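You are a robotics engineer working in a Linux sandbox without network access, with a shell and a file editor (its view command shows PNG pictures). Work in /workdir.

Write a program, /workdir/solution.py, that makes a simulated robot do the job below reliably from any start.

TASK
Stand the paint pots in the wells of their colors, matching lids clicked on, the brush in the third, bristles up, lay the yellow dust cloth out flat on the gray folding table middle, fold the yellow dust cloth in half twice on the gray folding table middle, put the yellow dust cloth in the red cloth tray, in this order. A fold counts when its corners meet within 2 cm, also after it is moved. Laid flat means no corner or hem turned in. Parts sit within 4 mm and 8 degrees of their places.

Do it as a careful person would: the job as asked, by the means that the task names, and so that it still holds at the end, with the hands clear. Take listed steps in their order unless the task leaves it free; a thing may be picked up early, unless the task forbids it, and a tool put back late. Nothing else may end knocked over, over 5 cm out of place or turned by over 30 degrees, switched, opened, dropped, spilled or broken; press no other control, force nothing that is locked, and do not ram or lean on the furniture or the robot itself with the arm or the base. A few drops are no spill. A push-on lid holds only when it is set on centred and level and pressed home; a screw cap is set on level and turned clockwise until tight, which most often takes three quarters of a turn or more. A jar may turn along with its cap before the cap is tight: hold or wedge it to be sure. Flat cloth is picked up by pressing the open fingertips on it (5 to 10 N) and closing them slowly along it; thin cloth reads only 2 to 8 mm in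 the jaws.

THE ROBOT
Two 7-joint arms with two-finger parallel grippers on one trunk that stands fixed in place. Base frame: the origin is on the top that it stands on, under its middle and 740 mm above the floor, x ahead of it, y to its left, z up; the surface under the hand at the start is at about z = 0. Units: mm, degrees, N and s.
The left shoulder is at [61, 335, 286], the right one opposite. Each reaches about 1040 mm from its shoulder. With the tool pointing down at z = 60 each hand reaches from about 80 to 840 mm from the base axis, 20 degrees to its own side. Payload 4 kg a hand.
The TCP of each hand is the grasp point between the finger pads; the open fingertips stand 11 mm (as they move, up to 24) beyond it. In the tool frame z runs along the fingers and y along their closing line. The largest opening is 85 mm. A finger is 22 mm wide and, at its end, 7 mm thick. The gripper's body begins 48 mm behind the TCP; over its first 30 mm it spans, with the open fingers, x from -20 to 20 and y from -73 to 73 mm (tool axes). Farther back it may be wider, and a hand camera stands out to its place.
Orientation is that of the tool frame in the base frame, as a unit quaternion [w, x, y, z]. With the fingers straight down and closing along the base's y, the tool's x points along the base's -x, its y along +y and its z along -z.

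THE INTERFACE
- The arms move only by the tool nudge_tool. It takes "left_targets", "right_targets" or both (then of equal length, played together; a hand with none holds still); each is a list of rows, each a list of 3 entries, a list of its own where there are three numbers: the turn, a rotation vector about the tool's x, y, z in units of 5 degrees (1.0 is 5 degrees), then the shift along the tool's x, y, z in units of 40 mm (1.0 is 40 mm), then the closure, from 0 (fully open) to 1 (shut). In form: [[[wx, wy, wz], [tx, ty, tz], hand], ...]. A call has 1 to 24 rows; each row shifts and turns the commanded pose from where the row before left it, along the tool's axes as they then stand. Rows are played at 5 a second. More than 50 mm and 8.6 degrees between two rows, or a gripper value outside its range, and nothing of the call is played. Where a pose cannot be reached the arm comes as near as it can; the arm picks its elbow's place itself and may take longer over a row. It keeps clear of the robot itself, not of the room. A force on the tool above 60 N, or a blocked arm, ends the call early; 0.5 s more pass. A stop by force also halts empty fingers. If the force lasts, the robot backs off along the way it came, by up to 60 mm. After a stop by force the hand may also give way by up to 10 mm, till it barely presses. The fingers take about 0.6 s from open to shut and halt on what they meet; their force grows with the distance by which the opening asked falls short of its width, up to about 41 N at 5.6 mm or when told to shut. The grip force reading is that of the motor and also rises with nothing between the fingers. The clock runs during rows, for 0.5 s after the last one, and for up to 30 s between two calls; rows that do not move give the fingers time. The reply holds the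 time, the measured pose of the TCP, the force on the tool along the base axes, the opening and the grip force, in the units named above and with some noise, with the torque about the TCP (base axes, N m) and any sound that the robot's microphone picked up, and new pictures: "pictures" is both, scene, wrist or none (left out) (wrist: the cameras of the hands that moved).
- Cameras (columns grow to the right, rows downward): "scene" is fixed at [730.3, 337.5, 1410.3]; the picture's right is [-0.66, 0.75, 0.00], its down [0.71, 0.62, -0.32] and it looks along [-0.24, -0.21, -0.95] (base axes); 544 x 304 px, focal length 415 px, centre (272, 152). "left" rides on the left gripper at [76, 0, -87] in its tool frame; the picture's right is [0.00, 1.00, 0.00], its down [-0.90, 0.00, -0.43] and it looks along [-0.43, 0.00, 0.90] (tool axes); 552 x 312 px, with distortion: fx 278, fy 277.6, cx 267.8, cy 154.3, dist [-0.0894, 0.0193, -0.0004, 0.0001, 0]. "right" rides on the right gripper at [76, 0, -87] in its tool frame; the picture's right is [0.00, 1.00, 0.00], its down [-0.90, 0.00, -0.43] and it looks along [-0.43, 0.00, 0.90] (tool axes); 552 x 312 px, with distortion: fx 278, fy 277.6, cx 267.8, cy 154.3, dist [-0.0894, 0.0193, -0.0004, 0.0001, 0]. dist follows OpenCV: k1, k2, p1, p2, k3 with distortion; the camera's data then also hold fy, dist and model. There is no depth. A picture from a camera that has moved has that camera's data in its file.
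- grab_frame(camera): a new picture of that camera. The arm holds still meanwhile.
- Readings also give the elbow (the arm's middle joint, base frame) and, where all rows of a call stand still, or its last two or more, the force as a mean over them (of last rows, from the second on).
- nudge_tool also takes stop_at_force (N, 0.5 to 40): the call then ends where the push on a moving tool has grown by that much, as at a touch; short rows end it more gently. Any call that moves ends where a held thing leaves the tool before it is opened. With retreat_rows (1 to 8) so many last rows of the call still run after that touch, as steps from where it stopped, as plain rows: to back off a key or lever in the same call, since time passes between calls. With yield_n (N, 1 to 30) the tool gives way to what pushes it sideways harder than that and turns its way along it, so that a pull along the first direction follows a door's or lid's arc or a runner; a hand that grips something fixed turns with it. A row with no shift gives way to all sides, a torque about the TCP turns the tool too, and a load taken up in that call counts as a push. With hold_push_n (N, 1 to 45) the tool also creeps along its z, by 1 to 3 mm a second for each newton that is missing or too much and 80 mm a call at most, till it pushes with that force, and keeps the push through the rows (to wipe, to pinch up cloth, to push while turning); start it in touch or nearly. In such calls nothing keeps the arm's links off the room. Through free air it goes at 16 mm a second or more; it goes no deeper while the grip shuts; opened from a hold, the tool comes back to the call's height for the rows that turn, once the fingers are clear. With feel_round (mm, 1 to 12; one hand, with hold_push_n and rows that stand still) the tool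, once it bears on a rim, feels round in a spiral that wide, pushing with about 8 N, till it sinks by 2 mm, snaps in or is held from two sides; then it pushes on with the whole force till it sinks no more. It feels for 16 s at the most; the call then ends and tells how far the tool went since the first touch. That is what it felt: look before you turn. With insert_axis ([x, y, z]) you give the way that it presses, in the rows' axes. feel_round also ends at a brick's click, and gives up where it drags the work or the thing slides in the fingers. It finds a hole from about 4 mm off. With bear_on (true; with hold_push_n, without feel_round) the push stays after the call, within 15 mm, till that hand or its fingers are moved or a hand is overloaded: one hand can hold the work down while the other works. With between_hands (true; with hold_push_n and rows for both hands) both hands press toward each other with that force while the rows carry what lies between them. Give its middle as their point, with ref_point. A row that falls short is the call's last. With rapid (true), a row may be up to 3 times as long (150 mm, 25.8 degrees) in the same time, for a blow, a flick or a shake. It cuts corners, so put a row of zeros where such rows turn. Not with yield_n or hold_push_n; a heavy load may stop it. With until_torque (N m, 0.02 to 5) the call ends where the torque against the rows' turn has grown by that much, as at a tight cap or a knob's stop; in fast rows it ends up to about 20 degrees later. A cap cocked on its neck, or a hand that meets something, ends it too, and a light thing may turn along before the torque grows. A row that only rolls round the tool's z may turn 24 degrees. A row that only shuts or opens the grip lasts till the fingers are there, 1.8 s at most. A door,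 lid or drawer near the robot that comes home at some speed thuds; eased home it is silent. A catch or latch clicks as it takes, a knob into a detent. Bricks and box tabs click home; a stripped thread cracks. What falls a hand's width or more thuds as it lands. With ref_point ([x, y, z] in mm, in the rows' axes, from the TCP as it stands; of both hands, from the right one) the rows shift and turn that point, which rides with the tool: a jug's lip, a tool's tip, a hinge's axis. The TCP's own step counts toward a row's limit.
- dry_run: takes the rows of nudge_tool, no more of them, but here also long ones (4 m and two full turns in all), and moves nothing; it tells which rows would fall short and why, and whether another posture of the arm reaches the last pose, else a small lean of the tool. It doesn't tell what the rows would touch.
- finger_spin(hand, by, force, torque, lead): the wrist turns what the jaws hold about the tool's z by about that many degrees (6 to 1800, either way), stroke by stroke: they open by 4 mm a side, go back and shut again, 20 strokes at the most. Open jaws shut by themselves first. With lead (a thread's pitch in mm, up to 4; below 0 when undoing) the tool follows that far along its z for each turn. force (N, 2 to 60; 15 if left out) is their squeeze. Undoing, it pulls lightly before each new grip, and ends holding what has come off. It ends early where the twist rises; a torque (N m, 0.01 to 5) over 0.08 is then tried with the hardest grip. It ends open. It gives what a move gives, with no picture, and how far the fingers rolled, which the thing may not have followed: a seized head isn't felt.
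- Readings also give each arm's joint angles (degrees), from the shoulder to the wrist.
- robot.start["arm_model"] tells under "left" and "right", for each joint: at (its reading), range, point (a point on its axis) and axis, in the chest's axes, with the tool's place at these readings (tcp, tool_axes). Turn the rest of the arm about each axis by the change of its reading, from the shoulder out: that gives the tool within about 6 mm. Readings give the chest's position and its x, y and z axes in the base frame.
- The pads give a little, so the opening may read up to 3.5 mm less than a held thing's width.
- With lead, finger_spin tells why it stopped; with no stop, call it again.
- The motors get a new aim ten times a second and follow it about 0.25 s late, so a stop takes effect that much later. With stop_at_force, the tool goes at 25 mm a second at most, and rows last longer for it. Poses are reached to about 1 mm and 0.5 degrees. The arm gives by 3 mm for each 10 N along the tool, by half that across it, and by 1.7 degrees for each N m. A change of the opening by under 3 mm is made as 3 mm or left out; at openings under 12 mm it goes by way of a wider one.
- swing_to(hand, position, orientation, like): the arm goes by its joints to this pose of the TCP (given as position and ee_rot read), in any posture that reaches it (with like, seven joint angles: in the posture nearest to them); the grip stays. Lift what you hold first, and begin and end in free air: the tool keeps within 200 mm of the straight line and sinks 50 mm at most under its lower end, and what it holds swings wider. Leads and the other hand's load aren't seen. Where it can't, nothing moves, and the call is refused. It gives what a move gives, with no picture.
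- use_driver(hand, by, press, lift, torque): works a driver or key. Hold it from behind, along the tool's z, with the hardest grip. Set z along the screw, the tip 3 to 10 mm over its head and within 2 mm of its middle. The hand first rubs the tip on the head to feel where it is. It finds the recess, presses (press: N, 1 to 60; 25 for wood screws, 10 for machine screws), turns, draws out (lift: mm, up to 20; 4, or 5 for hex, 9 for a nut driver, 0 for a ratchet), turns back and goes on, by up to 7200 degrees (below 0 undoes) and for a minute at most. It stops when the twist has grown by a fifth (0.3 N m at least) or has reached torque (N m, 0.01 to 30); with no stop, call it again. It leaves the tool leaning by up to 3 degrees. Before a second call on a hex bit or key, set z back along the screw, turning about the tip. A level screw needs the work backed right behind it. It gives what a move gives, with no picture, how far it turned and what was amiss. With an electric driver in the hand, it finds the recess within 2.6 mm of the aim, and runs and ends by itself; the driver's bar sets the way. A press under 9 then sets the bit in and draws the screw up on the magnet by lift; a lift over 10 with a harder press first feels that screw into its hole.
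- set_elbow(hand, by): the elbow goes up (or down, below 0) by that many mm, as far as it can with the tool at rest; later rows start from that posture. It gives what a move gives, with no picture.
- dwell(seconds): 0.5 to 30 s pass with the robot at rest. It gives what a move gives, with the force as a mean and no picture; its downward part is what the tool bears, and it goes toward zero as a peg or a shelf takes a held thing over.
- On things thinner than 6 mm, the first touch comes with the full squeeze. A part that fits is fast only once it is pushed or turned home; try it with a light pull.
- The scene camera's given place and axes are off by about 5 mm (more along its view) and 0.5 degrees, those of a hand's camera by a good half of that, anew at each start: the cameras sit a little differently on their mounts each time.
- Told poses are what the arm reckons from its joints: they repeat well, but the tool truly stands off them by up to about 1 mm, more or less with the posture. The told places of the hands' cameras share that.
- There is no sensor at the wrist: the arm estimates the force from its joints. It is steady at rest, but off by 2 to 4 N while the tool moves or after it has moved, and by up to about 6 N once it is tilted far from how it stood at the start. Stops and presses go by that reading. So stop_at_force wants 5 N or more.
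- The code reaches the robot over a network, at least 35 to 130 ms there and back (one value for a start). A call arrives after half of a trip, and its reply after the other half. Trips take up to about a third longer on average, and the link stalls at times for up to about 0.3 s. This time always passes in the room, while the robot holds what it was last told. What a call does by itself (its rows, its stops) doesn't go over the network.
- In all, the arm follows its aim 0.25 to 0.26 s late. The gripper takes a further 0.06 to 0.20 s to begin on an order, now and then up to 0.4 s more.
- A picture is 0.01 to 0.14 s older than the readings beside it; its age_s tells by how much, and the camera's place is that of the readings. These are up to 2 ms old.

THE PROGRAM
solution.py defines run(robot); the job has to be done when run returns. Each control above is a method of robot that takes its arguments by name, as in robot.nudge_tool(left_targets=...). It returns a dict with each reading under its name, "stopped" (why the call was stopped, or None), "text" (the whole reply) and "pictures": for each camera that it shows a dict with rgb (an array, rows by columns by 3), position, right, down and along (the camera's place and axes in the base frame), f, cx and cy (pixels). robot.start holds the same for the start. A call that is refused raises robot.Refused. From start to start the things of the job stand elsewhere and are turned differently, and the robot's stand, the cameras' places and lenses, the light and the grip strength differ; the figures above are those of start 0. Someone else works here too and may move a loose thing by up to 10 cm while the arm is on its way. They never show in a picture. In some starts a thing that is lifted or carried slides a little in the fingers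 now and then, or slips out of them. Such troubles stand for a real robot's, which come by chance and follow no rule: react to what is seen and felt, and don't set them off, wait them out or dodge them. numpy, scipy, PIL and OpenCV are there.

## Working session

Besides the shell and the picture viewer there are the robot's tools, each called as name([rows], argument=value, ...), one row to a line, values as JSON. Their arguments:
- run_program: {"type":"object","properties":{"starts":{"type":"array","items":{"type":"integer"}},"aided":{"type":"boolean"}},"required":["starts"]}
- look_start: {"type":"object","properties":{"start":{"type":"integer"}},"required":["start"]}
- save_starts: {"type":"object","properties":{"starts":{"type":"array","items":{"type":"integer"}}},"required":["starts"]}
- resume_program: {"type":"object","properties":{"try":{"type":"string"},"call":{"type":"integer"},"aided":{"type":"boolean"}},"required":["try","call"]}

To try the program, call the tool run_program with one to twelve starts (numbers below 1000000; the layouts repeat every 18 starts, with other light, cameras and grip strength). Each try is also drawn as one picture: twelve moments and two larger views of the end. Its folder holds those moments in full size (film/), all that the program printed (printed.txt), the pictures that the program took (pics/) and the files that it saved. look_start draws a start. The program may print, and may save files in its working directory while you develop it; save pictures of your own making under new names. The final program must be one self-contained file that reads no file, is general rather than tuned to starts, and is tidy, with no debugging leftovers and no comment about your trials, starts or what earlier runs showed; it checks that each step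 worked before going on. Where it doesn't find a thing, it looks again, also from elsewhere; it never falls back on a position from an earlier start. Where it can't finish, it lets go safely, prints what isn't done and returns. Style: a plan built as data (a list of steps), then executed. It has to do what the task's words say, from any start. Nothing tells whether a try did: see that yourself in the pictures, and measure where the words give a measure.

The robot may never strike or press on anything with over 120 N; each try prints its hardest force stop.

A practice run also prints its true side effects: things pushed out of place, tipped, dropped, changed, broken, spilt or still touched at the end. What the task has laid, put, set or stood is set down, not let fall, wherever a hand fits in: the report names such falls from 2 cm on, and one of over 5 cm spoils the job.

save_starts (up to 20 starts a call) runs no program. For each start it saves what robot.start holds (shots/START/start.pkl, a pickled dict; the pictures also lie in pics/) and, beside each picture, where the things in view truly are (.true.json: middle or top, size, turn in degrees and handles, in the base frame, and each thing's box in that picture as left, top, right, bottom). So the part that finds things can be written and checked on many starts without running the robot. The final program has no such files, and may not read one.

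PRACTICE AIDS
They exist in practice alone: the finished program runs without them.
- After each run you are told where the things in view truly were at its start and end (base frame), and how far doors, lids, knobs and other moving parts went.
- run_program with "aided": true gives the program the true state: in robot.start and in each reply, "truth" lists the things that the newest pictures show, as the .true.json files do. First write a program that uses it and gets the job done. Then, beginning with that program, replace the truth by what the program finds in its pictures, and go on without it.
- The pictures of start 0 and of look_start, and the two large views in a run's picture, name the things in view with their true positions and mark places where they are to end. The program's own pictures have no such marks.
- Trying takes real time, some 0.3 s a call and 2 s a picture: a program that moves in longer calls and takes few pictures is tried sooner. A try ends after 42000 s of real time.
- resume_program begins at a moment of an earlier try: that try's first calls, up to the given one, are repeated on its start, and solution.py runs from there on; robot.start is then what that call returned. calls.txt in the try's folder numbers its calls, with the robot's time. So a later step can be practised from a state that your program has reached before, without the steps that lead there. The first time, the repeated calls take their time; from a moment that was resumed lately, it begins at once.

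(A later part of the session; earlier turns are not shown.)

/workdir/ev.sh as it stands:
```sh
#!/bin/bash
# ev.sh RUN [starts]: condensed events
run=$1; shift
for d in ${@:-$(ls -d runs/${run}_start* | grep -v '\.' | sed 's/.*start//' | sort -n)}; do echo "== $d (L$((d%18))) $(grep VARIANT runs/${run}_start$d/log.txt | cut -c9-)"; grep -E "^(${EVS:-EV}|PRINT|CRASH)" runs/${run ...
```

run_program(starts=[38,46,63,50,20,28,45,53,19,48,64,35], aided=true)

```text
start 38: the program ran to its end; ended at 603 s after 353 calls; force stops 0; side effects: none; picture: runs/022_start38/film.png
truly, at the start (base frame, mm): cream paint pot middle [397.0, 222.0, 25.0], turned -90.0 degrees; green paint pot middle [470.0, 255.0, 25.0], turned -31.0 degrees; stubby touch-up brush middle [395.0, 141.0, 46.0], turned -159.0 degrees; cream pot lid middle [440.0, 340.0, 7.0], turned 50.0 degrees; green pot lid middle [337.0, 314.0, 7.0], turned 76.0 degrees; yellow dust cloth middle [203.0, 98.0, 17.0], its own corners [[250.0, 155.0, 1.0], [116.0, 188.0, 1.0], [115.0, 32.0, 1.0], [340.0, 14.0, 15.0]], 36% lying open; gray folding table middle top [150.0, 100.0, 0.0], turned 180.0 degrees; red cloth tray inside top [497.0, -89.0, 4.0], turned -153.0 degrees; red cloth tray middle [497.0, -89.0, 15.0], turned -153.0 degrees; pot holder middle [550.0, 134.0, 11.0], turned 180.0 degrees
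truly, at the end (base frame, mm): stubby touch-up brush middle [485.0, 126.0, 51.0], turned -158.0 degrees; cream pot lid middle [611.0, 127.0, 54.0], turned 57.0 degrees; green pot lid middle [547.0, 126.0, 54.0], turned 80.0 degrees; yellow dust cloth middle [223.0, 73.0, 2.0], its own corners [[112.0, -43.0, 2.0], [184.0, 225.0, 1.0], [180.0, 224.0, 8.0], [114.0, -37.0, 17.0]], 52% lying open; red cloth tray inside top [497.0, -89.0, 4.0], turned -153.0 degrees; pot holder middle [551.0, 134.0, 11.0], turned -180.0 degrees; red cloth tray middle [497.0, -89.0, 15.0], turned -153.0 degrees
truly, parts that move: glue gun trigger slides from 0 (shut) to 12 (open) mm: -0 at the start, -0 to -0 on the way, -0 at the end
fold the cloth in half again: the first fold is not true
CAP

start 46: the program ran to its end; ended at 486 s after 304 calls; force stops 0; side effects: none; picture: runs/022_start46/film.png
truly, at the start (base frame, mm): cream paint pot middle [742.0, 256.0, 25.0], turned 121.0 degrees; green paint pot middle [640.0, 369.0, 25.0], turned 179.0 degrees; stubby touch-up brush middle [531.0, 38.0, 46.0], turned 158.0 degrees; cream pot lid middle [381.0, 368.0, 7.0], turned -70.0 degrees; green pot lid middle [498.0, 163.0, 7.0], turned -157.0 degrees; yellow dust cloth middle [259.0, 56.0, 22.0], its own corners [[262.0, 132.0, 1.0], [138.0, 107.0, 14.0], [199.0, -33.0, 1.0], [410.0, 22.0, 1.0]], 32% lying open; red cloth tray inside top [580.0, -134.0, 4.0], turned -176.0 degrees; red cloth tray middle [580.0, -134.0, 15.0], turned -176.0 degrees; pot holder middle [650.0, 134.0, 11.0], turned 180.0 degrees
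truly, at the end (base frame, mm): cream paint pot middle [712.0, 126.0, 30.0], turned 112.0 degrees; cream pot lid middle [712.0, 126.0, 54.0], turned -76.0 degrees; green pot lid middle [646.0, 125.0, 54.0], turned -151.0 degrees; yellow dust cloth middle [573.0, -128.0, 7.0], its own corners [[492.0, -83.0, 10.0], [489.0, -80.0, 5.0], [490.0, -71.0, 7.0], [493.0, -70.0, 8.0]], 27% lying open; gray folding table middle top [250.0, 100.0, 0.0], turned 180.0 degrees; red cloth tray inside top [580.0, -134.0, 4.0], turned -176.0 degrees; red cloth tray middle [580.0, -134.0, 15.0], turned -176.0 degrees; shop rag middle [523.0, -552.0, 143.0], its own corners [[420.0, -485.0, 143.0], [426.0, -623.0, 143.0], [623.0, -615.0, 143.0], [617.0, -478.0, 145.0]], 100% lying open; pot holder middle [651.0, 134.0, 11.0], turned 180.0 degrees; glue gun trigger middle [317.0, -644.0, 162.0], slid to -0.0 (shut 0.0, open 12.0); hot glue gun middle [334.0, -674.0, 162.0], turned 90.0 degrees
truly, parts that move: glue gun trigger slides from 0 (shut) to 12 (open) mm: -0 at the start, -0 to -0 on the way, -0 at the end
all done

start 63: the program ran to its end; ended at 611 s after 335 calls; force stops 0; side effects: none; picture: runs/022_start63/film.png
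truly, at the start (base frame, mm): cream paint pot middle [346.0, 300.0, 25.0], turned 18.0 degrees; green paint pot middle [488.0, 218.0, 25.0], turned -117.0 degrees; stubby touch-up brush middle [405.0, 117.0, 46.0], turned -158.0 degrees; cream pot lid middle [540.0, 323.0, 7.0], turned -16.0 degrees; green pot lid middle [618.0, 198.0, 7.0], turned -72.0 degrees; yellow dust cloth middle [197.0, 23.0, 20.0], its own corners [[252.0, 67.0, 1.0], [127.0, 72.0, 1.0], [93.0, -15.0, 1.0], [295.0, -97.0, 1.0]], 32% lying open; gray folding table middle top [150.0, 50.0, 0.0], turned -180.0 degrees; red cloth tray inside top [550.0, -118.0, 4.0], turned 177.0 degrees; red cloth tray middle [550.0, -118.0, 15.0], turned 177.0 degrees; pot holder middle [550.0, 84.0, 11.0], turned -180.0 degrees
truly, at the end (base frame, mm): stubby touch-up brush middle [487.0, 76.0, 51.0], turned -156.0 degrees; cream pot lid middle [610.0, 74.0, 54.0], turned -14.0 degrees; green pot lid middle [547.0, 75.0, 54.0], turned -74.0 degrees; yellow dust cloth middle [251.0, 82.0, 5.0], its own corners [[432.0, 141.0, 2.0], [173.0, 216.0, 1.0], [136.0, 179.0, 11.0], [219.0, 8.0, 1.0]], 59% lying open; gray folding table middle top [150.0, 50.0, 0.0], turned -180.0 degrees; red cloth tray inside top [550.0, -118.0, 4.0], turned 177.0 degrees; pot holder middle [551.0, 84.0, 11.0], turned -180.0 degrees; red cloth tray middle [550.0, -118.0, 15.0], turned 177.0 degrees
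fold the cloth in half: the first fold is not true
CAP

start 50: the program ran to its end; ended at 600 s after 350 calls; force stops 0; side effects: touch cloth is still touched; picture: runs/022_start50/film.png
truly, at the start (base frame, mm): cream paint pot middle [520.0, 325.0, 25.0], turned 148.0 degrees; green paint pot middle [612.0, 319.0, 25.0], turned 138.0 degrees; stubby touch-up brush middle [430.0, 184.0, 46.0], turned -152.0 degrees; cream pot lid middle [524.0, 227.0, 7.0], turned -108.0 degrees; green pot lid middle [449.0, 115.0, 7.0], turned -173.0 degrees; yellow dust cloth middle [222.0, 102.0, 22.0], its own corners [[286.0, 145.0, 1.0], [184.0, 219.0, 14.0], [129.0, 52.0, 12.0], [291.0, -36.0, 1.0]], 29% lying open; red cloth tray inside top [529.0, -94.0, 4.0], turned 144.0 degrees; red cloth tray middle [529.0, -94.0, 15.0], turned 144.0 degrees; pot holder middle [600.0, 134.0, 11.0], turned 180.0 degrees
truly, at the end (base frame, mm): stubby touch-up brush middle [535.0, 125.0, 51.0], turned -160.0 degrees; cream pot lid middle [661.0, 126.0, 54.0], turned -65.0 degrees; green pot lid middle [596.0, 126.0, 54.0], turned -143.0 degrees; yellow dust cloth middle [480.0, 466.0, 7.0], its own corners [[436.0, 539.0, 2.0], [433.0, 535.0, 1.0], [450.0, 555.0, 1.0], [455.0, 555.0, 2.0]], 24% lying open; gray folding table middle top [200.0, 100.0, 0.0], turned 180.0 degrees; red cloth tray inside top [529.0, -94.0, 4.0], turned 144.0 degrees; shop rag middle [473.0, -552.0, 143.0], its own corners [[370.0, -485.0, 143.0], [376.0, -623.0, 143.0], [573.0, -615.0, 143.0], [567.0, -478.0, 145.0]], 100% lying open; glue gun trigger middle [267.0, -644.0, 162.0], slid to -0.0 (shut 0.0, open 12.0); hot glue gun middle [284.0, -674.0, 162.0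], turned 90.0 degrees; pot holder middle [600.0, 134.0, 11.0], turned 180.0 degrees; red cloth tray middle [529.0, -94.0, 15.0], turned 144.0 degrees; glue gun cord middle [414.0, -754.0, 161.0]
truly, parts that move: glue gun trigger slides from 0 (shut) to 12 (open) mm: -0 at the start, -0 to -0 on the way, -0 at the end
CAP

start 20: the program ran to its end; ended at 602 s after 336 calls; force stops 0; side effects: touch cloth is still touched; picture: runs/022_start20/film.png
truly, at the start (base frame, mm): cream paint pot middle [397.0, 222.0, 25.0], turned -90.0 degrees; green paint pot middle [470.0, 255.0, 25.0], turned -31.0 degrees; stubby touch-up brush middle [395.0, 141.0, 46.0], turned -159.0 degrees; cream pot lid middle [440.0, 340.0, 7.0], turned 50.0 degrees; green pot lid middle [337.0, 314.0, 7.0], turned 76.0 degrees; yellow dust cloth middle [203.0, 98.0, 17.0], its own corners [[250.0, 155.0, 1.0], [116.0, 188.0, 1.0], [115.0, 32.0, 1.0], [340.0, 14.0, 15.0]], 36% lying open; gray folding table middle top [150.0, 100.0, 0.0], turned 180.0 degrees; red cloth tray inside top [497.0, -89.0, 4.0], turned -153.0 degrees; red cloth tray middle [497.0, -89.0, 15.0], turned -153.0 degrees; pot holder middle [550.0, 134.0, 11.0], turned 180.0 degrees
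truly, at the end (base frame, mm): stubby touch-up brush middle [486.0, 125.0, 51.0], turned -159.0 degrees; cream pot lid middle [612.0, 127.0, 54.0], turned 49.0 degrees; green pot lid middle [545.0, 125.0, 55.0], turned 79.0 degrees; yellow dust cloth middle [219.0, 119.0, 7.0], its own corners [[228.0, 313.0, 19.0], [32.0, 116.0, 23.0], [232.0, -95.0, 1.0], [426.0, 97.0, 1.0]], 89% lying open; gray folding table middle top [150.0, 100.0, 0.0], turned 180.0 degrees; red cloth tray inside top [497.0, -89.0, 4.0], turned -153.0 degrees; pot holder middle [550.0, 134.0, 11.0], turned 180.0 degrees; folded orange t-shirt middle [-336.0, 88.0, 29.0], turned -179.0 degrees; folded orange t-shirt middle [-343.0, 70.0, 9.0], turned 179.0 degrees
fold the cloth in half again: the first fold is not true
CAP

start 28: the program ran to its end; ended at 600 s after 335 calls; force stops 0; side effects: touch cloth is still touched; picture: runs/022_start28/film.png
truly, at the start (base frame, mm): cream paint pot middle [742.0, 256.0, 25.0], turned 121.0 degrees; green paint pot middle [640.0, 369.0, 25.0], turned 179.0 degrees; stubby touch-up brush middle [531.0, 38.0, 46.0], turned 158.0 degrees; cream pot lid middle [381.0, 368.0, 7.0], turned -70.0 degrees; green pot lid middle [498.0, 163.0, 7.0], turned -157.0 degrees; yellow dust cloth middle [259.0, 56.0, 22.0], its own corners [[262.0, 132.0, 1.0], [138.0, 107.0, 14.0], [199.0, -33.0, 1.0], [410.0, 22.0, 1.0]], 32% lying open; red cloth tray inside top [580.0, -134.0, 4.0], turned -176.0 degrees; red cloth tray middle [580.0, -134.0, 15.0], turned -176.0 degrees; pot holder middle [650.0, 134.0, 11.0], turned 180.0 degrees
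truly, at the end (base frame, mm): stubby touch-up brush middle [584.0, 126.0, 51.0], turned 160.0 degrees; cream pot lid middle [710.0, 127.0, 54.0], turned -77.0 degrees; green pot lid middle [645.0, 126.0, 54.0], turned -150.0 degrees; yellow dust cloth middle [261.0, 91.0, 7.0], its own corners [[315.0, 276.0, 28.0], [74.0, 134.0, 23.0], [224.0, -117.0, 2.0], [436.0, 27.0, 1.0]], 89% lying open; gray folding table middle top [250.0, 100.0, 0.0], turned 180.0 degrees; red cloth tray inside top [580.0, -134.0, 4.0], turned -176.0 degrees; folded orange t-shirt middle [-236.0, 88.0, 29.0], turned -179.0 degrees; folded orange t-shirt middle [-243.0, 70.0, 9.0], turned 179.0 degrees; pot holder middle [650.0, 134.0, 11.0], turned -180.0 degrees
fold the cloth in half: the first fold is not true
CAP

start 45: the program ran to its end; ended at 601 s after 341 calls; force stops 0; side effects: none; picture: runs/022_start45/film.png
truly, at the start (base frame, mm): cream paint pot middle [346.0, 300.0, 25.0], turned 18.0 degrees; green paint pot middle [488.0, 218.0, 25.0], turned -117.0 degrees; stubby touch-up brush middle [405.0, 117.0, 46.0], turned -158.0 degrees; cream pot lid middle [540.0, 323.0, 7.0], turned -16.0 degrees; green pot lid middle [618.0, 198.0, 7.0], turned -72.0 degrees; yellow dust cloth middle [197.0, 23.0, 20.0], its own corners [[252.0, 67.0, 1.0], [127.0, 72.0, 1.0], [93.0, -15.0, 1.0], [295.0, -97.0, 1.0]], 32% lying open; gray folding table middle top [150.0, 50.0, 0.0], turned 180.0 degrees; red cloth tray inside top [550.0, -118.0, 4.0], turned 177.0 degrees; red cloth tray middle [550.0, -118.0, 15.0], turned 177.0 degrees; pot holder middle [550.0, 84.0, 11.0], turned 180.0 degrees
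truly, at the end (base frame, mm): stubby touch-up brush middle [486.0, 74.0, 51.0], turned -156.0 degrees; cream pot lid middle [611.0, 75.0, 54.0], turned -14.0 degrees; green pot lid middle [546.0, 75.0, 54.0], turned -73.0 degrees; yellow dust cloth middle [246.0, 118.0, 6.0], its own corners [[358.0, 238.0, 1.0], [86.0, 218.0, 1.0], [243.0, -51.0, 1.0], [349.0, 168.0, 6.0]], 63% lying open; gray folding table middle top [150.0, 50.0, 0.0], turned 180.0 degrees; red cloth tray inside top [550.0, -118.0, 4.0], turned 177.0 degrees; pot holder middle [550.0, 84.0, 11.0], turned -180.0 degrees; shop rag middle [423.0, -602.0, 143.0], its own corners [[320.0, -535.0, 143.0], [326.0, -673.0, 143.0], [523.0, -665.0, 143.0], [517.0, -528.0, 145.0]], 100% lying open; red cloth tray middle [550.0, -118.0, 15.0], turned 177.0 degrees; glue gun trigger middle [217.0, -694.0, 162.0], slid to -0.0 (shut 0.0, open 12.0); hot glue gun middle [234.0, -724.0, 162.0], turned 90.0 degrees
truly, parts that move: glue gun trigger slides from 0 (shut) to 12 (open) mm: -0 at the start, -0 to -0 on the way, -0 at the end
fold the cloth in half again: the first fold is not true
CAP

start 53: the program ran to its end; ended at 600 s after 372 calls; force stops 0; side effects: touch cloth is still touched; picture: runs/022_start53/film.png
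truly, at the start (base frame, mm): cream paint pot middle [489.0, 181.0, 25.0], turned -178.0 degrees; green paint pot middle [454.0, 442.0, 25.0], turned 85.0 degrees; stubby touch-up brush middle [502.0, 97.0, 46.0], turned 153.0 degrees; cream pot lid middle [602.0, 351.0, 7.0], turned 41.0 degrees; green pot lid middle [513.0, 289.0, 7.0], turned 9.0 degrees; yellow dust cloth middle [216.0, 63.0, 19.0], its own corners [[274.0, 103.0, 1.0], [154.0, 156.0, 1.0], [104.0, 18.0, 3.0], [307.0, -66.0, 1.0]], 34% lying open; gray folding table middle top [250.0, 100.0, 0.0], turned -180.0 degrees; red cloth tray inside top [537.0, -73.0, 4.0], turned 155.0 degrees; red cloth tray middle [537.0, -73.0, 15.0], turned 155.0 degrees; pot holder middle [650.0, 134.0, 11.0], turned -180.0 degrees
truly, at the end (base frame, mm): stubby touch-up brush middle [586.0, 125.0, 51.0], turned 152.0 degrees; cream pot lid middle [712.0, 125.0, 54.0], turned 39.0 degrees; green pot lid middle [647.0, 125.0, 54.0], turned 14.0 degrees; yellow dust cloth middle [263.0, 72.0, 2.0], its own corners [[222.0, 225.0, 2.0], [152.0, -36.0, 6.0], [152.0, -42.0, 1.0], [223.0, 226.0, 1.0]], 52% lying open; gray folding table middle top [250.0, 100.0, 0.0], turned -180.0 degrees; red cloth tray inside top [537.0, -73.0, 4.0], turned 155.0 degrees; red cloth tray middle [537.0, -73.0, 15.0], turned 155.0 degrees; shop rag middle [524.0, -552.0, 143.0], its own corners [[421.0, -485.0, 143.0], [427.0, -623.0, 143.0], [623.0, -615.0, 143.0], [617.0, -478.0, 145.0]], 100% lying open; glue gun trigger middle [317.0, -644.0, 162.0], slid to -0.0 (shut 0.0, open 12.0); hot glue gun middle [334.0, -674.0, 162.0], turned 90.0 degrees; pot holder middle [651.0, 134.0, 11.0], turned -180.0 degrees
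truly, parts that move: glue gun trigger slides from 0 (shut) to 12 (open) mm: -0 at the start, -0 to -0 on the way, -0 at the end
green pot: the green pot slipped from the fingers
fold the cloth in half again: the first fold is not true
CAP

start 19: the program ran to its end; ended at 601 s after 356 calls; force stops 1, the hardest at 81 N; side effects: touch cloth is still touched; picture: runs/022_start19/film.png
truly, at the start (base frame, mm): cream paint pot middle [561.0, 241.0, 25.0], turned -164.0 degrees; green paint pot middle [575.0, 332.0, 25.0], turned 8.0 degrees; stubby touch-up brush middle [436.0, 114.0, 46.0], turned 163.0 degrees; cream pot lid middle [421.0, 229.0, 7.0], turned 91.0 degrees; green pot lid middle [471.0, 317.0, 7.0], turned 130.0 degrees; yellow dust cloth middle [276.0, 95.0, 21.0], its own corners [[304.0, 162.0, 1.0], [173.0, 184.0, 11.0], [199.0, -11.0, 3.0], [414.0, 54.0, 1.0]], 32% lying open; gray folding table middle top [200.0, 100.0, 0.0], turned -180.0 degrees; red cloth tray inside top [490.0, -77.0, 4.0], turned 152.0 degrees; red cloth tray middle [490.0, -77.0, 15.0], turned 152.0 degrees; pot holder middle [600.0, 134.0, 11.0], turned -180.0 degrees
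truly, at the end (base frame, mm): stubby touch-up brush middle [535.0, 126.0, 51.0], turned 164.0 degrees; cream pot lid middle [660.0, 126.0, 54.0], turned 93.0 degrees; green pot lid middle [596.0, 126.0, 54.0], turned 133.0 degrees; yellow dust cloth middle [237.0, 71.0, 13.0], its own corners [[184.0, 187.0, 2.0], [137.0, -4.0, 3.0], [141.0, -21.0, 1.0], [193.0, 192.0, 1.0]], 38% lying open; gray folding table middle top [200.0, 100.0, 0.0], turned -180.0 degrees; red cloth tray inside top [490.0, -77.0, 4.0], turned 152.0 degrees; red cloth tray middle [490.0, -77.0, 15.0], turned 152.0 degrees; pot holder middle [600.0, 134.0, 11.0], turned 180.0 degrees
fold the cloth in half again: the first fold is not true
CAP

start 48: the program ran to its end; ended at 602 s after 357 calls; force stops 0; side effects: touch cloth is still touched; picture: runs/022_start48/film.png
truly, at the start (base frame, mm): cream paint pot middle [631.0, 234.0, 25.0], turned -31.0 degrees; green paint pot middle [548.0, 400.0, 25.0], turned 113.0 degrees; stubby touch-up brush middle [502.0, 121.0, 46.0], turned -142.0 degrees; cream pot lid middle [675.0, 363.0, 7.0], turned 12.0 degrees; green pot lid middle [458.0, 334.0, 7.0], turned 153.0 degrees; yellow dust cloth middle [278.0, 47.0, 18.0], its own corners [[327.0, 94.0, 1.0], [197.0, 115.0, 1.0], [180.0, -45.0, 2.0], [403.0, -5.0, 1.0]], 34% lying open; red cloth tray inside top [587.0, -51.0, 4.0], turned -162.0 degrees; red cloth tray middle [587.0, -51.0, 15.0], turned -162.0 degrees; pot holder middle [650.0, 134.0, 11.0], turned 180.0 degrees
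truly, at the end (base frame, mm): stubby touch-up brush middle [585.0, 125.0, 51.0], turned -146.0 degrees; cream pot lid middle [711.0, 125.0, 54.0], turned 10.0 degrees; green pot lid middle [646.0, 125.0, 54.0], turned 152.0 degrees; yellow dust cloth middle [259.0, 67.0, 3.0], its own corners [[237.0, 210.0, 4.0], [179.0, -53.0, 1.0], [177.0, -49.0, 1.0], [238.0, 208.0, 1.0]], 45% lying open; gray folding table middle top [250.0, 100.0, 0.0], turned 180.0 degrees; red cloth tray inside top [587.0, -51.0, 4.0], turned -162.0 degrees; red cloth tray middle [587.0, -51.0, 15.0], turned -162.0 degrees; pot holder middle [651.0, 134.0, 11.0], turned -180.0 degrees; orange t-shirt middle [-197.0, -262.0, 44.0], its own corners (two of the hem, then the upper outer ends) [[-205.0, -168.0, 3.0], [-179.0, -272.0, 2.0], [-326.0, -181.0, 12.0], [-138.0, -193.0, 1.0]], the middle of its top edge [-229.0, -372.0, 5.0], 12% lying open
fold the cloth in half again: the first fold is not true
fold the cloth in half again: the first fold is not true
CAP

start 64: the program ran to its end; ended at 483 s after 312 calls; force stops 0; side effects: none; picture: runs/022_start64/film.png
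truly, at the start (base frame, mm): cream paint pot middle [742.0, 256.0, 25.0], turned 121.0 degrees; green paint pot middle [640.0, 369.0, 25.0], turned 179.0 degrees; stubby touch-up brush middle [531.0, 38.0, 46.0], turned 158.0 degrees; cream pot lid middle [381.0, 368.0, 7.0], turned -70.0 degrees; green pot lid middle [498.0, 163.0, 7.0], turned -157.0 degrees; yellow dust cloth middle [259.0, 56.0, 22.0], its own corners [[262.0, 132.0, 1.0], [138.0, 107.0, 14.0], [199.0, -33.0, 1.0], [410.0, 22.0, 1.0]], 32% lying open; gray folding table middle top [250.0, 100.0, 0.0], turned 180.0 degrees; red cloth tray inside top [580.0, -134.0, 4.0], turned -176.0 degrees; red cloth tray middle [580.0, -134.0, 15.0], turned -176.0 degrees; pot holder middle [650.0, 134.0, 11.0], turned 180.0 degrees
truly, at the end (base frame, mm): cream paint pot middle [711.0, 126.0, 30.0], turned 112.0 degrees; green paint pot middle [647.0, 126.0, 30.0], turned 175.0 degrees; stubby touch-up brush middle [587.0, 126.0, 51.0], turned 160.0 degrees; cream pot lid middle [711.0, 126.0, 54.0], turned -76.0 degrees; green pot lid middle [647.0, 126.0, 54.0], turned -151.0 degrees; yellow dust cloth middle [574.0, -125.0, 7.0], its own corners [[490.0, -82.0, 10.0], [491.0, -74.0, 5.0], [490.0, -72.0, 7.0], [490.0, -70.0, 8.0]], 27% lying open; red cloth tray inside top [580.0, -134.0, 4.0], turned -176.0 degrees; red cloth tray middle [580.0, -134.0, 15.0], turned -176.0 degrees; shop rag middle [523.0, -552.0, 143.0], its own corners [[420.0, -485.0, 143.0], [426.0, -623.0, 143.0], [623.0, -615.0, 143.0], [617.0, -478.0, 145.0]], 100% lying open; pot holder middle [651.0, 134.0, 11.0], turned -180.0 degrees; glue gun trigger middle [317.0, -644.0, 162.0], slid to -0.0 (shut 0.0, open 12.0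); hot glue gun middle [334.0, -674.0, 162.0], turned 90.0 degrees
truly, parts that move: glue gun trigger slides from 0 (shut) to 12 (open) mm: -0 at the start, -0 to -0 on the way, -0 at the end
all done

start 35: the program ran to its end; ended at 606 s after 331 calls; force stops 0; side effects: none; picture: runs/022_start35/film.png
truly, at the start (base frame, mm): cream paint pot middle [489.0, 180.0, 25.0], turned -178.0 degrees; green paint pot middle [454.0, 442.0, 25.0], turned 85.0 degrees; stubby touch-up brush middle [502.0, 97.0, 46.0], turned 153.0 degrees; cream pot lid middle [602.0, 351.0, 7.0], turned 41.0 degrees; green pot lid middle [513.0, 289.0, 7.0], turned 9.0 degrees; yellow dust cloth middle [216.0, 63.0, 19.0], its own corners [[274.0, 103.0, 1.0], [154.0, 156.0, 1.0], [104.0, 18.0, 3.0], [307.0, -66.0, 1.0]], 34% lying open; gray folding table middle top [250.0, 100.0, 0.0], turned 180.0 degrees; red cloth tray inside top [537.0, -74.0, 4.0], turned 155.0 degrees; red cloth tray middle [537.0, -74.0, 15.0], turned 155.0 degrees; pot holder middle [650.0, 134.0, 11.0], turned 180.0 degrees
truly, at the end (base frame, mm): stubby touch-up brush middle [585.0, 125.0, 51.0], turned 152.0 degrees; cream pot lid middle [712.0, 125.0, 54.0], turned 39.0 degrees; green pot lid middle [646.0, 127.0, 54.0], turned 14.0 degrees; yellow dust cloth middle [240.0, 135.0, 6.0], its own corners [[361.0, 238.0, 1.0], [89.0, 235.0, 1.0], [230.0, -23.0, 1.0], [341.0, 190.0, 8.0]], 58% lying open; gray folding table middle top [250.0, 100.0, 0.0], turned 180.0 degrees; red cloth tray inside top [537.0, -74.0, 4.0], turned 155.0 degrees; folded orange t-shirt middle [-236.0, 88.0, 29.0], turned -179.0 degrees; folded orange t-shirt middle [-243.0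, 70.0, 9.0], turned 179.0 degrees
fold the cloth in half again: the first fold is not true
CAP
```

```bash
cd /workdir; cat > ev2.sh <<'E'
#!/bin/bash
run=$1; shift
./ev.sh $run "$@" | grep -vE "^[0-9]+ (glide|pat|put_back) *(\[[0-9., ]*\] \| .* 03:[0-9]{3}.*)?$" | sed -E 's/ open [0-9.]+ top/ t/; s/ cost / $/; s/ span / s/; s/ worst / w/' | awk '/ pinch /{sub(/ \|.*/,"")} {print}'
E
chmod +x ev2.sh; ./ev2.sh 022 46 64 50 38 53 48
```

```text
== 46 (L10) ((46, 22), (68, 0))
161 see [287,162,240,205] w120 | n33 t 70 z [1,14,1,1] 03:184 12:153 01:127 23:218 02:177 13:285
186 pinch [2.9 2.9] rl o40 2@32 3@32 s243 $1 at [250 100] c-45
taut 251 4.3
230 see [333,278,335,267] w4 | n37 t 6 z [1,1,1,1] 03:336 12:331 01:269 23:277
246 pinch [2.4 2.4] rl o46  s242 $1 at [270  70] c-15
254 glide [2.4, 2.4] | n40 t 30 z [2,3,1,1] 03:4 12:4
266 see [276,171,274,169] w5 | n41 t 13 z [2,3,1,1] 03:4 12:4
306 see [276,167,273,165] w5 | n42 t 6 z [2,3,1,1] 03:4 12:4
332 gather [5.5 3.6] lr ((46, 22), (68, 0)) $1 at [270 100] c-75 | n50 t 60 z [2,3,1,1] 03:3 12:5
339 glide [5.3, 3.6] | n51 t 45 z [1,2,3,4] SPREAD 16 T[0, 1] OB,IT,OT-IB [[13,2],[-3,2],[0,-2]]
354 see [170,141,168,142] w3 | n53 t 17 z [1,2,3,4] SPREAD 16 T[0, 1] OB,IT,OT-IB [[13,2],[-3,2],[2,-1]]
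387 see [171,147,167,141] w4 | n55 t 19 z [1,3,4,5] SPREAD 16 T[0, 1] OB,IT,OT-IB [[13,2],[-3,2],[7,-3]]
406 drag  
411 see [166,140,173,148] w4 | n57 t 19 z [1,3,4,5] SPREAD 15 T[0, 1]
420 drag  
425 see [167,140,173,148] w6 | n58 t 19 z [-1,-1,0,2] SPREAD 15 T[0, 1]
stow [70.1]  | n59 t 19 z [-1,-1,0,2] SPREAD 15 T[0, 1]
stow [3.6]  | n60 t 19 z [8,12,13,13] SPREAD 15 T[0, 1]
stow [3.6]  | n61 t 255 z [245,254,255,252] SPREAD 16 T[0, 1]
stow [3.6]  | n62 t 32 z [23,31,32,29] SPREAD 14 T[0, 1]
stow [31.9]  | n63 t 36 z [25,35,36,33] SPREAD 17 T[0, 1]
stow [31.9]  | n64 t 16 z [5,7,9,11] SPREAD 12 T[0, 1]
462 see [167,146,168,137] w4 | n65 t 16 z [5,7,9,11] SPREAD 12 T[0, 1]
484 see [166,145,169,137] w4 | n66 t 16 z [5,7,8,10] SPREAD 13 T[0, 1]
PRINT all done
== 64 (L10) ((46, 22), (68, 0))
164 see [288,162,240,205] w120 | n33 t 70 z [1,14,1,1] 03:184 12:153 01:127 23:218 02:177 13:285
188 pinch [2.9 2.9] rl o40 2@33 3@33 s243 $1 at [270 100] c-45
taut 255 3.7
232 see [332,278,333,266] w4 | n38 t 7 z [1,1,1,1] 03:336 12:333 01:267 23:277
248 pinch [2.3 2.3] rl o46  s242 $1 at [270  70] c-15
255 glide [2.3, 2.3] | n41 t 31 z [2,3,1,1] 03:4 12:4
266 see [276,170,274,168] w4 | n42 t 14 z [2,3,1,1] 03:4 12:4
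306 see [275,166,274,165] w3 | n43 t 5 z [2,3,1,1] 03:5 12:5
332 gather [5.6 4.4] lr ((46, 22), (68, 0)) $1 at [270 100] c-75 | n51 t 57 z [2,3,1,1] 03:3 12:5
338 glide [5.2, 4.4] | n52 t 44 z [1,2,4,5] SPREAD 13 T[0, 1] OB,IT,OT-IB [[8,4],[-3,0],[2,-5]]
354 see [170,141,168,141] w3 | n54 t 15 z [1,3,4,5] SPREAD 12 T[0, 1] OB,IT,OT-IB [[7,4],[-3,0],[2,-4]]
386 see [171,143,167,141] w4 | n56 t 19 z [1,3,4,5] SPREAD 12 T[0, 1] OB,IT,OT-IB [[8,4],[-2,0],[7,-4]]
405 drag  
409 see [168,141,172,145] w4 | n58 t 19 z [1,2,4,5] SPREAD 12 T[0, 1]
left the tool drag<g<slide_to_edge
419 drag  
423 see [168,142,173,145] w6 | n59 t 19 z [-2,-2,0,2] SPREAD 12 T[0, 1]
stow [70.5]  | n60 t 19 z [-2,-2,0,2] SPREAD 12 T[0, 1]
stow [3.6]  | n61 t 20 z [9,12,14,14] SPREAD 13 T[0, 1]
stow [3.6]  | n62 t 259 z [250,257,259,257] SPREAD 11 T[0, 1]
stow [3.6]  | n63 t 33 z [25,31,33,31] SPREAD 11 T[0, 1]
stow [31.6]  | n64 t 38 z [25,34,38,36] SPREAD 14 T[0, 1]
stow [31.6]  | n65 t 17 z [5,7,8,10] SPREAD 11 T[0, 1]
462 see [165,142,167,139] w5 | n66 t 17 z [5,7,8,10] SPREAD 11 T[0, 1]
480 see [165,143,167,139] w5 | n67 t 17 z [5,7,8,10] SPREAD 12 T[0, 1]
PRINT all done
== 50 (L14) ((46, 0), (46, 0))
164 see [174,188,251,98] w41 | n33 t 71 z [1,14,12,1] 03:181 12:176 01:127 23:185 02:183 13:277
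left the tool pinch<g<spread
186 pinch [0.  5.3] rl o40 3@32 0@50 s191 $4 at [270 100] c75
205 see [255,147,227,222] w100 | n36 t 50 z [1,1,1,1] 03:187 12:147 01:134 23:218 02:193 13:279
233 pinch [2.9 2.9] rl o40 2@33 3@35 s225 $3 at [230 100] c-45
taut 225 8.0
265 see [336,270,325,270] w7 | n40 t 9 z [1,1,1,1] 03:333 12:332 01:271 23:263
321 pinch [2.4 2.4] lr o40 0@36 1@33 s243 $7 at [230  70] c90
taut 243 6.4
355 see [335,275,321,274] w4 | n45 t 13 z [1,1,1,1] 03:326 12:337 01:273 23:271
380 pinch [2.4 2.4] rl o46  s244 $3 at [220  70] c-15
389 glide [2.4, 2.4] | n48 t 30 z [2,3,1,1] 03:4 12:15
403 see [278,170,275,166] w5 | n49 t 19 z [2,3,1,1] 03:4 12:15
443 see [279,173,274,163] w5 | n50 t 15 z [2,3,1,1] 03:4 12:13
486 gather [4.8 2.9] rl ((46, 0), (46, 0)) $2 at [220 130] c-105 | n58 t 56 z [3,3,1,1] 03:18 12:19
492 glide [4.8, 2.9] | n59 t 44 z [1,1,3,6] SPREAD 31 T[0, 1] OB,IT,OT-IB [[23,-10],[-3,7],[17,2]]
511 see [166,143,171,156] w13 | n61 t 34 z [1,1,3,6] SPREAD 30 T[0, 1] OB,IT,OT-IB [[23,-10],[-3,6],[17,1]]
537 see [168,143,169,161] w12 | n62 t 33 z [1,1,2,8] SPREAD 31 T[0, 1] OB,IT,OT-IB [[24,-10],[-2,7],[24,-6]]
left the tool drag<g<slide_to_edge
555 drag  
560 see [131,129,172,153] w16 | n64 t 36 z [1,1,2,8] SPREAD 30 T[0, 1]
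left the tool drag<g<slide_to_edge
571 drag  
576 see [138,137,173,154] w13 | n65 t 28 z [1,0,2,5] SPREAD 31 T[0, 1]
left the tool drag<g<slide_to_edge
586 drag  
592 see [142,136,172,157] w13 | n66 t 27 z [1,1,1,5] SPREAD 31 T[0, 1]
CAP
== 38 (L2) ((46, 0), (46, 0))
162 see [298,156,251,216] w127 | n35 t 57 z [1,1,1,15] 03:168 12:156 01:138 23:226 02:183 13:284
193 pinch [3. 3.] rl o40 2@35 3@28 s243 $6 at [230 102] c-45
taut 263 5.1
242 see [332,279,334,267] w4 | n40 t 7 z [1,1,1,1] 03:334 12:329 01:269 23:276
262 pinch [2.2 2.2] rl o46  s243 $2 at [230  72] c-15
270 glide [2.2, 2.2] | n43 t 31 z [1,4,1,1] 03:5 12:10
281 see [281,169,277,169] w7 | n44 t 19 z [1,4,1,1] 03:5 12:10
320 see [281,171,277,164] w7 | n45 t 12 z [1,4,1,1] 03:5 12:10
356 gather [2.2 1.9] lr ((46, 0), (46, 0)) $3 at [210 102] c-45 | n53 t 50 z [2,3,1,1] 03:28 12:31
372 see [278,169,262,170] w9 | n54 t 19 z [2,4,1,1] 03:18 12:11
PRINT fold the cloth in half again: the first fold is not true
380 see [278,168,262,168] w9 | n56 t 19 z [2,4,1,1] 03:18 12:11
400 pinch [4.1 2.2] lr o40 3@35 2@34 s243 $10 at [210 132] c120
taut 263 1.1
418 glide [4.1, 2.2] | n59 t 50 z [14,19,1,5] 03:13
439 see [273,164,302,240] w127 | n61 t 40 z [1,2,1,1] 03:16
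464 pinch [3.  2.2] rl o40 1@34 2@6 s304 $13 at [250 132] c-30
taut 320 3.6
501 see [322,283,341,236] w14 | n65 t 20 z [1,1,1,2] 03:305 12:335 01:274 23:240
530 pinch [3. 3.] rl o40 0@34 1@36 s243 $7 at [230 102] c-60
taut 259 3.3
567 see [328,277,332,271] w5 | n70 t 15 z [1,1,7,15] 03:329 12:333 01:274 23:266
590 pinch [3. 3.] rl o46  s244 $2 at [230  72] c-15
599 glide [3.0, 3.0] | n73 t 32 z [2,1,9,17] 03:16 12:9
CAP
== 53 (L17) ((46, 22), (68, 0))
PRINT green pot: the green pot slipped from the fingers
182 see [196,155,248,194] w73 | n38 t 69 z [1,1,3,1] 03:172 12:147 01:131 23:220 02:190 13:270
211 pinch [2.4 2.4] rl o40 2@34 3@35 s243 $6 at [230 100] c-60
taut 251 4.2
253 see [330,273,328,268] w5 | n43 t 6 z [1,1,1,1] 03:335 12:332 01:273 23:271
278 pinch [2.4 2.4] rl o46  s241 $2 at [270  70] c-15
285 glide [2.4, 2.4] | n46 t 29 z [2,3,1,1] 03:1 12:3
297 see [272,171,275,168] w6 | n47 t 15 z [2,3,1,1] 03:1 12:3
338 see [272,168,274,166] w5 | n48 t 8 z [2,3,1,1] 03:1 12:3
372 gather [13.3  4.4] rl ((46, 22), (68, 0)) $2 at [270  70] c60 | n56 t 58 z [2,3,1,1] 03:14 12:6
404 see [277,168,244,167] w12 | n57 t 28 z [2,3,1,1] 03:11 12:6
PRINT fold the cloth in half again: the first fold is not true
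413 see [276,169,244,164] w11 | n59 t 28 z [2,3,1,1] 03:11 12:6
433 pinch [2.  2.4] lr o40 3@34 1@28 s243 $6 at [230 130] c120
taut 263 1.1
475 see [327,274,325,271] w7 | n64 t 11 z [1,4,1,1] 03:325 12:334 01:265 23:276
497 pinch [2.4 2.4] rl o40 2@35 3@36 s243 $2 at [250 100] c-45
taut 255 4.6
528 see [330,277,332,273] w4 | n69 t 7 z [1,5,1,1] 03:332 12:335 01:269 23:276
551 pinch [2.4 2.4] rl o46  s245 $1 at [270  70] c-15
559 glide [2.4, 2.4] | n72 t 30 z [2,6,1,1] 03:2 12:8
570 see [275,169,277,171] w3 | n73 t 14 z [2,6,1,1] 03:2 12:8
CAP
== 48 (L12) ((46, 0), (46, 0))
165 see [231,174,148,207] w69 | n34 t 61 z [1,1,2,1] 03:125 12:161 01:132 23:227 02:202 13:238
187 pinch [3.2 2.8] rl o40 2@32 3@35 s243 $1 at [248  98] c-45
taut 251 3.5
226 see [332,278,331,266] w4 | n39 t 6 z [1,1,1,1] 03:333 12:332 01:272 23:276
248 pinch [3.2 2.4] rl o46  s242 $1 at [268  68] c-15
256 glide [3.2, 2.4] | n42 t 30 z [2,2,1,1] 03:2 12:3
268 see [274,171,275,168] w4 | n43 t 14 z [2,2,1,1] 03:2 12:3
309 see [274,167,275,165] w3 | n44 t 7 z [2,3,1,1] 03:2 12:3
334 gather [14.4  4.8] lr ((46, 0), (46, 0)) $1 at [268  98] c-75 | n52 t 53 z [3,3,1,1] 03:2 12:4
351 see [269,168,251,165] w6 | n53 t 20 z [2,3,1,1] 03:9 12:2
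PRINT fold the cloth in half again: the first fold is not true
359 see [269,168,251,165] w6 | n55 t 20 z [2,3,1,1] 03:9 12:2
391 pinch [2.4 2.8] lr o40 0@30 1@31 s225 $3 at [248  68] c105
taut 237 3.3
444 see [332,273,328,274] w4 | n60 t 7 z [1,1,1,1] 03:334 12:334 01:274 23:272
470 pinch [2.4 2.8] rl o46  s243 $2 at [268  68] c-15
478 glide [2.4, 2.8] | n63 t 29 z [3,3,1,1] 03:3 12:5
490 see [274,168,277,164] w2 | n64 t 11 z [3,3,1,1] 03:3 12:5
530 see [275,167,277,165] w2 | n65 t 8 z [3,3,1,1] 03:3 12:4
556 gather [14.4  4. ] lr ((46, 0), (46, 0)) $1 at [268  98] c-75 | n73 t 44 z [3,2,1,1] 03:2 12:5
572 see [270,164,246,169] w8 | n74 t 23 z [3,2,1,1] 03:2 12:5
PRINT fold the cloth in half again: the first fold is not true
580 see [270,164,246,168] w9 | n76 t 23 z [3,2,1,1] 03:2 12:5
CAP
```

```bash
cd /workdir && ./ev2.sh 022 19 20 28 35 45 63
```

```text
== 19 (L1) ((76, 0),)
163 see [223,183,163,179] w74 | n33 t 73 z [1,11,3,1] 03:154 12:197 01:133 23:225 02:202 13:274
184 pinch [2.8 2.8] rl o40 2@34 3@35 s243 $6 at [230 130] c-45
taut 255 3.6
226 see [332,276,329,269] w4 | n38 t 6 z [1,1,1,1] 03:334 12:332 01:269 23:274
248 pinch [2.4 2.4] rl o46  s242 $2 at [240  70] c-15
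256 glide [2.4, 2.4] | n41 t 30 z [3,3,1,1] 03:2 12:6
268 see [277,171,275,165] w5 | n42 t 14 z [3,3,1,1] 03:2 12:6
312 see [277,167,276,164] w5 | n43 t 6 z [3,3,1,1] 03:2 12:6
337 gather [4.  3.6] rl ((76, 0),) $2 at [220 130] c-105 | n47 t 59 z [3,3,1,1] 03:2 12:14
364 see [272,165,250,166] w8 | n48 t 23 z [3,3,1,1] 03:2 12:12
PRINT fold the cloth in half again: the first fold is not true
374 see [272,166,250,165] w8 | n50 t 23 z [3,3,1,1] 03:2 12:12
395 pinch [2.8 2.8] lr o40 3@32 1@32 s243 $12 at [190 130] c120
taut 263 2.4
433 see [332,274,326,270] w7 | n55 t 15 z [1,1,1,1] 03:319 12:335 01:274 23:275
454 pinch [2.8 2.8] rl o40 2@36 3@36 s243 $5 at [230 130] c-45
taut 259 5.1
489 see [334,276,327,273] w3 | n60 t 10 z [2,1,1,1] 03:331 12:336 01:274 23:276
513 pinch [2.4 2.4] rl o46  s244 $2 at [240  70] c-15
521 glide [2.4, 2.4] | n63 t 31 z [4,3,1,1] 03:9 12:10
532 see [282,170,275,169] w5 | n64 t 17 z [4,3,1,1] 03:9 12:10
575 see [282,171,275,166] w5 | n65 t 13 z [5,3,1,1] 03:9 12:10
CAP
== 20 (L2) ((46, 22), (68, 0))
170 see [292,156,251,211] w123 | n34 t 57 z [1,1,1,15] 03:168 12:156 01:138 23:226 02:183 13:284
200 pinch [2.7 2.7] rl o40 2@33 3@28 s243 $7 at [230 100] c-45
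taut 251 5.4
245 see [331,275,332,266] w5 | n39 t 8 z [1,1,1,1] 03:335 12:329 01:271 23:276
270 pinch [2.7 2.3] rl o46  s240 $2 at [232  70] c-15
278 glide [2.7, 2.3] | n42 t 30 z [3,2,1,1] 03:2 12:6
291 see [274,170,274,167] w6 | n43 t 16 z [3,2,1,1] 03:2 12:6
334 see [274,169,274,162] w6 | n44 t 10 z [3,2,1,1] 03:2 12:5
366 gather [12.1  4.3] lr ((46, 22), (68, 0)) $3 at [212 100] c-45 | n52 t 54 z [2,3,1,1] 03:10 12:5
383 see [273,169,233,161] w10 | n53 t 32 z [2,2,1,1] 03:11 12:7
PRINT fold the cloth in half again: the first fold is not true
390 see [273,168,232,160] w11 | n55 t 32 z [2,2,1,1] 03:11 12:7
411 pinch [2.7 6.6] rl o40 1@128 3@133 s243 $7 at [210 100] c-60
taut 263 6.1
435 glide [2.7, 5.9] | n58 t 43 z [2,1,1,1] 03:33 12:61
453 see [285,170,282,147] w22 | n59 t 26 z [1,1,1,1] 03:42 12:48
473 pinch [0.] r o40 2@34 s0 $2 at [240 100] c75
489 see [275,166,278,156] w28 | n61 t 26 z [1,1,1,1] 03:42 12:52
510 pinch [2.3 3.5] lr o40 0@39 2@35 s225 $7 at [210 100] c120
taut 225 8.2
525 glide [2.3, 3.5] | n64 t 48 z [19,40,22,1] 12:32
543 see [285,176,215,181] w40 | n65 t 33 z [1,22,8,1] 12:25
587 pinch [2.7 2.3] lr o40 0@42 1@26 s243 $9 at [210 130] c135
taut 251 4.5
CAP
== 28 (L10) ((76, 0),)
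155 see [287,162,239,205] w120 | n33 t 70 z [1,14,1,1] 03:184 12:153 01:127 23:218 02:177 13:285
179 pinch [2.8 2.8] rl o40 2@33 3@34 s243 $1 at [250 100] c-45
taut 255 3.1
227 see [334,277,332,268] w4 | n38 t 7 z [1,1,1,1] 03:335 12:332 01:269 23:277
247 pinch [2.5 2.5] rl o46  s243 $1 at [270  70] c-15
255 glide [2.5, 2.5] | n41 t 31 z [2,3,1,1] 03:3 12:8
266 see [279,171,278,167] w13 | n42 t 27 z [2,3,1,1] 03:2 12:8
PRINT fold the cloth in half: the first fold is not true
276 see [278,170,278,166] w14 | n44 t 27 z [2,3,1,1] 03:2 12:8
296 pinch [3.9 2.8] lr o40 3@32 1@33 s243 $4 at [250 100] c120
taut 263 2.5
316 glide [3.6, 2.8] | n47 t 43 z [18,20,4,12] 03:9
338 see [275,166,265,144] w24 | n49 t 30 z [2,1,3,1] 03:5
360 pinch [4.8 2.8] lr o40 0@32 1@33 s243 $2 at [250 100] c120
taut 255 3.1
376 glide [4.5, 2.8] | n52 t 43 z [21,21,2,11] 03:10
397 see [283,178,269,265] w107 | n54 t 30 z [1,1,2,1] 03:21
420 pinch [3.9 2.8] lr o40 3@22 1@33 s243 $2 at [250 100] c120
taut 263 4.2
439 glide [3.9, 2.8] | n57 t 45 z [21,21,3,16] 03:10
456 see [282,160,255,233] w95 | n58 t 32 z [1,1,2,1] 03:16
479 pinch [3.6 2.5] lr o40 3@29 1@33 s238 $2 at [250 100] c120
taut 258 0.7
500 glide [3.1, 2.5] | n61 t 52 z [1,23,2,10] 03:23
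519 see [277,189,262,255] w105 | n62 t 36 z [1,1,2,1] 03:58
left the tool pinch<g<spread
543 pinch [0.  2.8] lr o40 3@25 1@33 s243 $2 at [250 100] c120
562 see [281,202,255,257] w92 | n65 t 34 z [1,1,2,1] 03:64
584 pinch [2.  2.8] lr o40 3@32 1@33 s243 $2 at [250 100] c120
taut 255 5.0
CAP
== 35 (L17) ((76, 0),)
170 see [209,155,247,199] w81 | n34 t 69 z [1,1,3,1] 03:172 12:147 01:131 23:220 02:190 13:270
202 pinch [2.7 2.7] rl o40 2@33 3@34 s243 $6 at [230 100] c-60
taut 259 4.6
250 see [330,276,332,267] w5 | n39 t 6 z [1,1,1,1] 03:335 12:332 01:271 23:273
273 pinch [2.3 2.7] rl o46  s242 $2 at [270  70] c-15
281 glide [2.3, 2.7] | n42 t 31 z [3,2,1,1] 03:3 12:5
292 see [278,171,275,167] w7 | n43 t 17 z [3,2,1,1] 03:4 12:6
333 see [277,172,276,167] w7 | n44 t 13 z [3,2,1,1] 03:3 12:6
359 gather [3.4 3.4] lr ((76, 0),) $1 at [270 100] c-75 | n48 t 60 z [3,3,1,1] 03:3 12:14
374 see [267,169,254,167] w9 | n49 t 26 z [3,3,1,1] 03:2 12:13
PRINT fold the cloth in half again: the first fold is not true
381 see [267,169,254,166] w9 | n51 t 26 z [3,3,1,1] 03:2 12:13
401 pinch [4.6 2.3] lr o40 3@31 2@35 s243 $6 at [230 130] c120
taut 263 1.2
420 glide [4.2, 2.3] | n54 t 42 z [20,20,1,19] 03:5
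441 see [285,175,254,204] w66 | n56 t 39 z [4,1,1,6] 03:13
463 pinch [9.5 2.7] lr o40 3@22 1@34 s243 $4 at [230  70] c90
taut 259 3.9
483 glide [3.4, 2.7] | n59 t 45 z [3,19,1,25] 03:27
504 see [283,204,261,285] w106 | n61 t 28 z [1,1,1,13] 03:31
557 pinch [1.5 2.7] lr o40 3@19 1@33 s239 $4 at [230  70] c90
577 see [277,205,256,274] w108 | n64 t 28 z [1,1,1,8] 03:52
CAP
== 45 (L9) ((46, 0), (46, 0))
170 see [181,160,243,182] w67 | n33 t 67 z [1,1,1,1] 03:170 12:93 01:125 23:218 02:179 13:238
191 pinch [1.9 2.3] lr o40 2@33 3@33 s243 $11 at [250  20] c-105
taut 243 3.6
222 see [331,281,332,245] w15 | n37 t 23 z [1,1,5,1] 03:337 12:298 01:257 23:272
239 pinch [2.3 2.7] lr o40 2@34 3@35 s243 $7 at [250  20] c-90
taut 251 4.2
274 see [333,275,333,269] w5 | n42 t 7 z [1,1,1,1] 03:335 12:330 01:272 23:278
301 pinch [2.7 2.3] rl o46  s242 $3 at [230  20] c-30
309 glide [2.7, 2.3] | n45 t 31 z [2,3,3,1] 03:4 12:5
320 see [276,171,275,169] w5 | n46 t 14 z [2,3,3,1] 03:3 12:5
363 see [276,167,275,167] w3 | n47 t 7 z [2,4,4,1] 03:4 12:5
396 gather [3.4 3.4] lr ((46, 0), (46, 0)) $2 at [230  50] c-75 | n55 t 56 z [3,3,3,1] 03:15 12:17
414 see [276,167,245,168] w9 | n56 t 26 z [3,3,4,1] 03:15 12:16
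PRINT fold the cloth in half again: the first fold is not true
421 see [275,166,245,168] w9 | n58 t 26 z [3,3,4,1] 03:15 12:16
442 pinch [3.4 2.7] lr o40 3@34 1@33 s243 $11 at [210 110] c120
taut 263 1.4
462 glide [3.0, 2.3] | n61 t 42 z [16,18,1,20] 03:19
477 see [277,167,255,184] w29 | n62 t 42 z [7,1,1,7] 03:10
500 pinch [3.4 2.7] lr o40 3@28 1@35 s240 $9 at [230  50] c90
taut 260 6.3
520 glide [3.4, 2.7] | n65 t 42 z [16,20,1,10] 03:22
541 see [284,171,270,253] w92 | n67 t 34 z [1,1,1,5] 03:47
567 pinch [3.  2.7] lr o40 3@14 1@34 s236 $6 at [230  50] c90
taut 256 0.5
588 glide [3.0, 2.7] | n70 t 56 z [10,20,1,25] 03:34
CAP
== 63 (L9) ((76, 0),)
167 see [179,160,244,182] w67 | n33 t 67 z [1,1,1,1] 03:170 12:93 01:125 23:218 02:179 13:238
187 pinch [2.4 2.8] lr o40 2@33 3@33 s243 $11 at [250  20] c-105
taut 247 3.0
220 see [327,279,331,252] w19 | n38 t 21 z [1,1,3,1] 03:336 12:291 01:263 23:272
238 pinch [2.8 2.8] lr o40 2@33 3@34 s243 $7 at [270  20] c-105
taut 255 4.3
273 see [326,277,330,271] w4 | n43 t 11 z [1,1,1,1] 03:334 12:326 01:273 23:276
297 pinch [2.4 2.8] rl o46  s244 $2 at [230  80] c-15
306 glide [2.4, 2.8] | n46 t 28 z [2,1,4,1] 03:22 12:43
320 see [294,184,277,158] w18 | n48 t 17 z [2,1,4,1] 03:22 12:43
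PRINT fold the cloth in half: the first fold is not true
330 see [294,183,277,160] w19 | n50 t 17 z [2,1,4,1] 03:22 12:43
350 pinch [3.6 2.8] lr o40 0@17 2@70 s173 $11 at [230  50] c105
taut 173 13.9
364 glide [2.8, 2.8] | n53 t 48 z [41,29,40,1] 12:33
406 see [262,168,252,149] w20 | n55 t 24 z [7,7,11,1] 12:19
433 pinch [2.4 6.8] lr o40 0@40 1@14 s225 $2 at [230  50] c90
taut 241 3.1
451 glide [2.4, 6.4] | n58 t 41 z [16,30,11,1] 12:21
470 see [275,206,243,151] w54 | n59 t 23 z [2,12,3,1] 12:20
490 pinch [2.4 2.8] lr o40 0@34 1@35 s234 $4 at [230  50] c90
taut 254 5.5
510 glide [2.4, 2.4] | n62 t 46 z [14,22,16,1] 12:24
531 see [239,215,278,197] w67 | n64 t 31 z [2,2,17,1] 12:38
556 pinch [2.8 5.2] lr o40 0@35 2@13 s243 $6 at [250  20] c75
taut 259 3.7
574 glide [2.8, 4.8] | n67 t 42 z [21,15,35,1] 12:27
597 see [240,205,293,238] w75 | n68 t 30 z [2,1,11,1] 12:53
CAP
```

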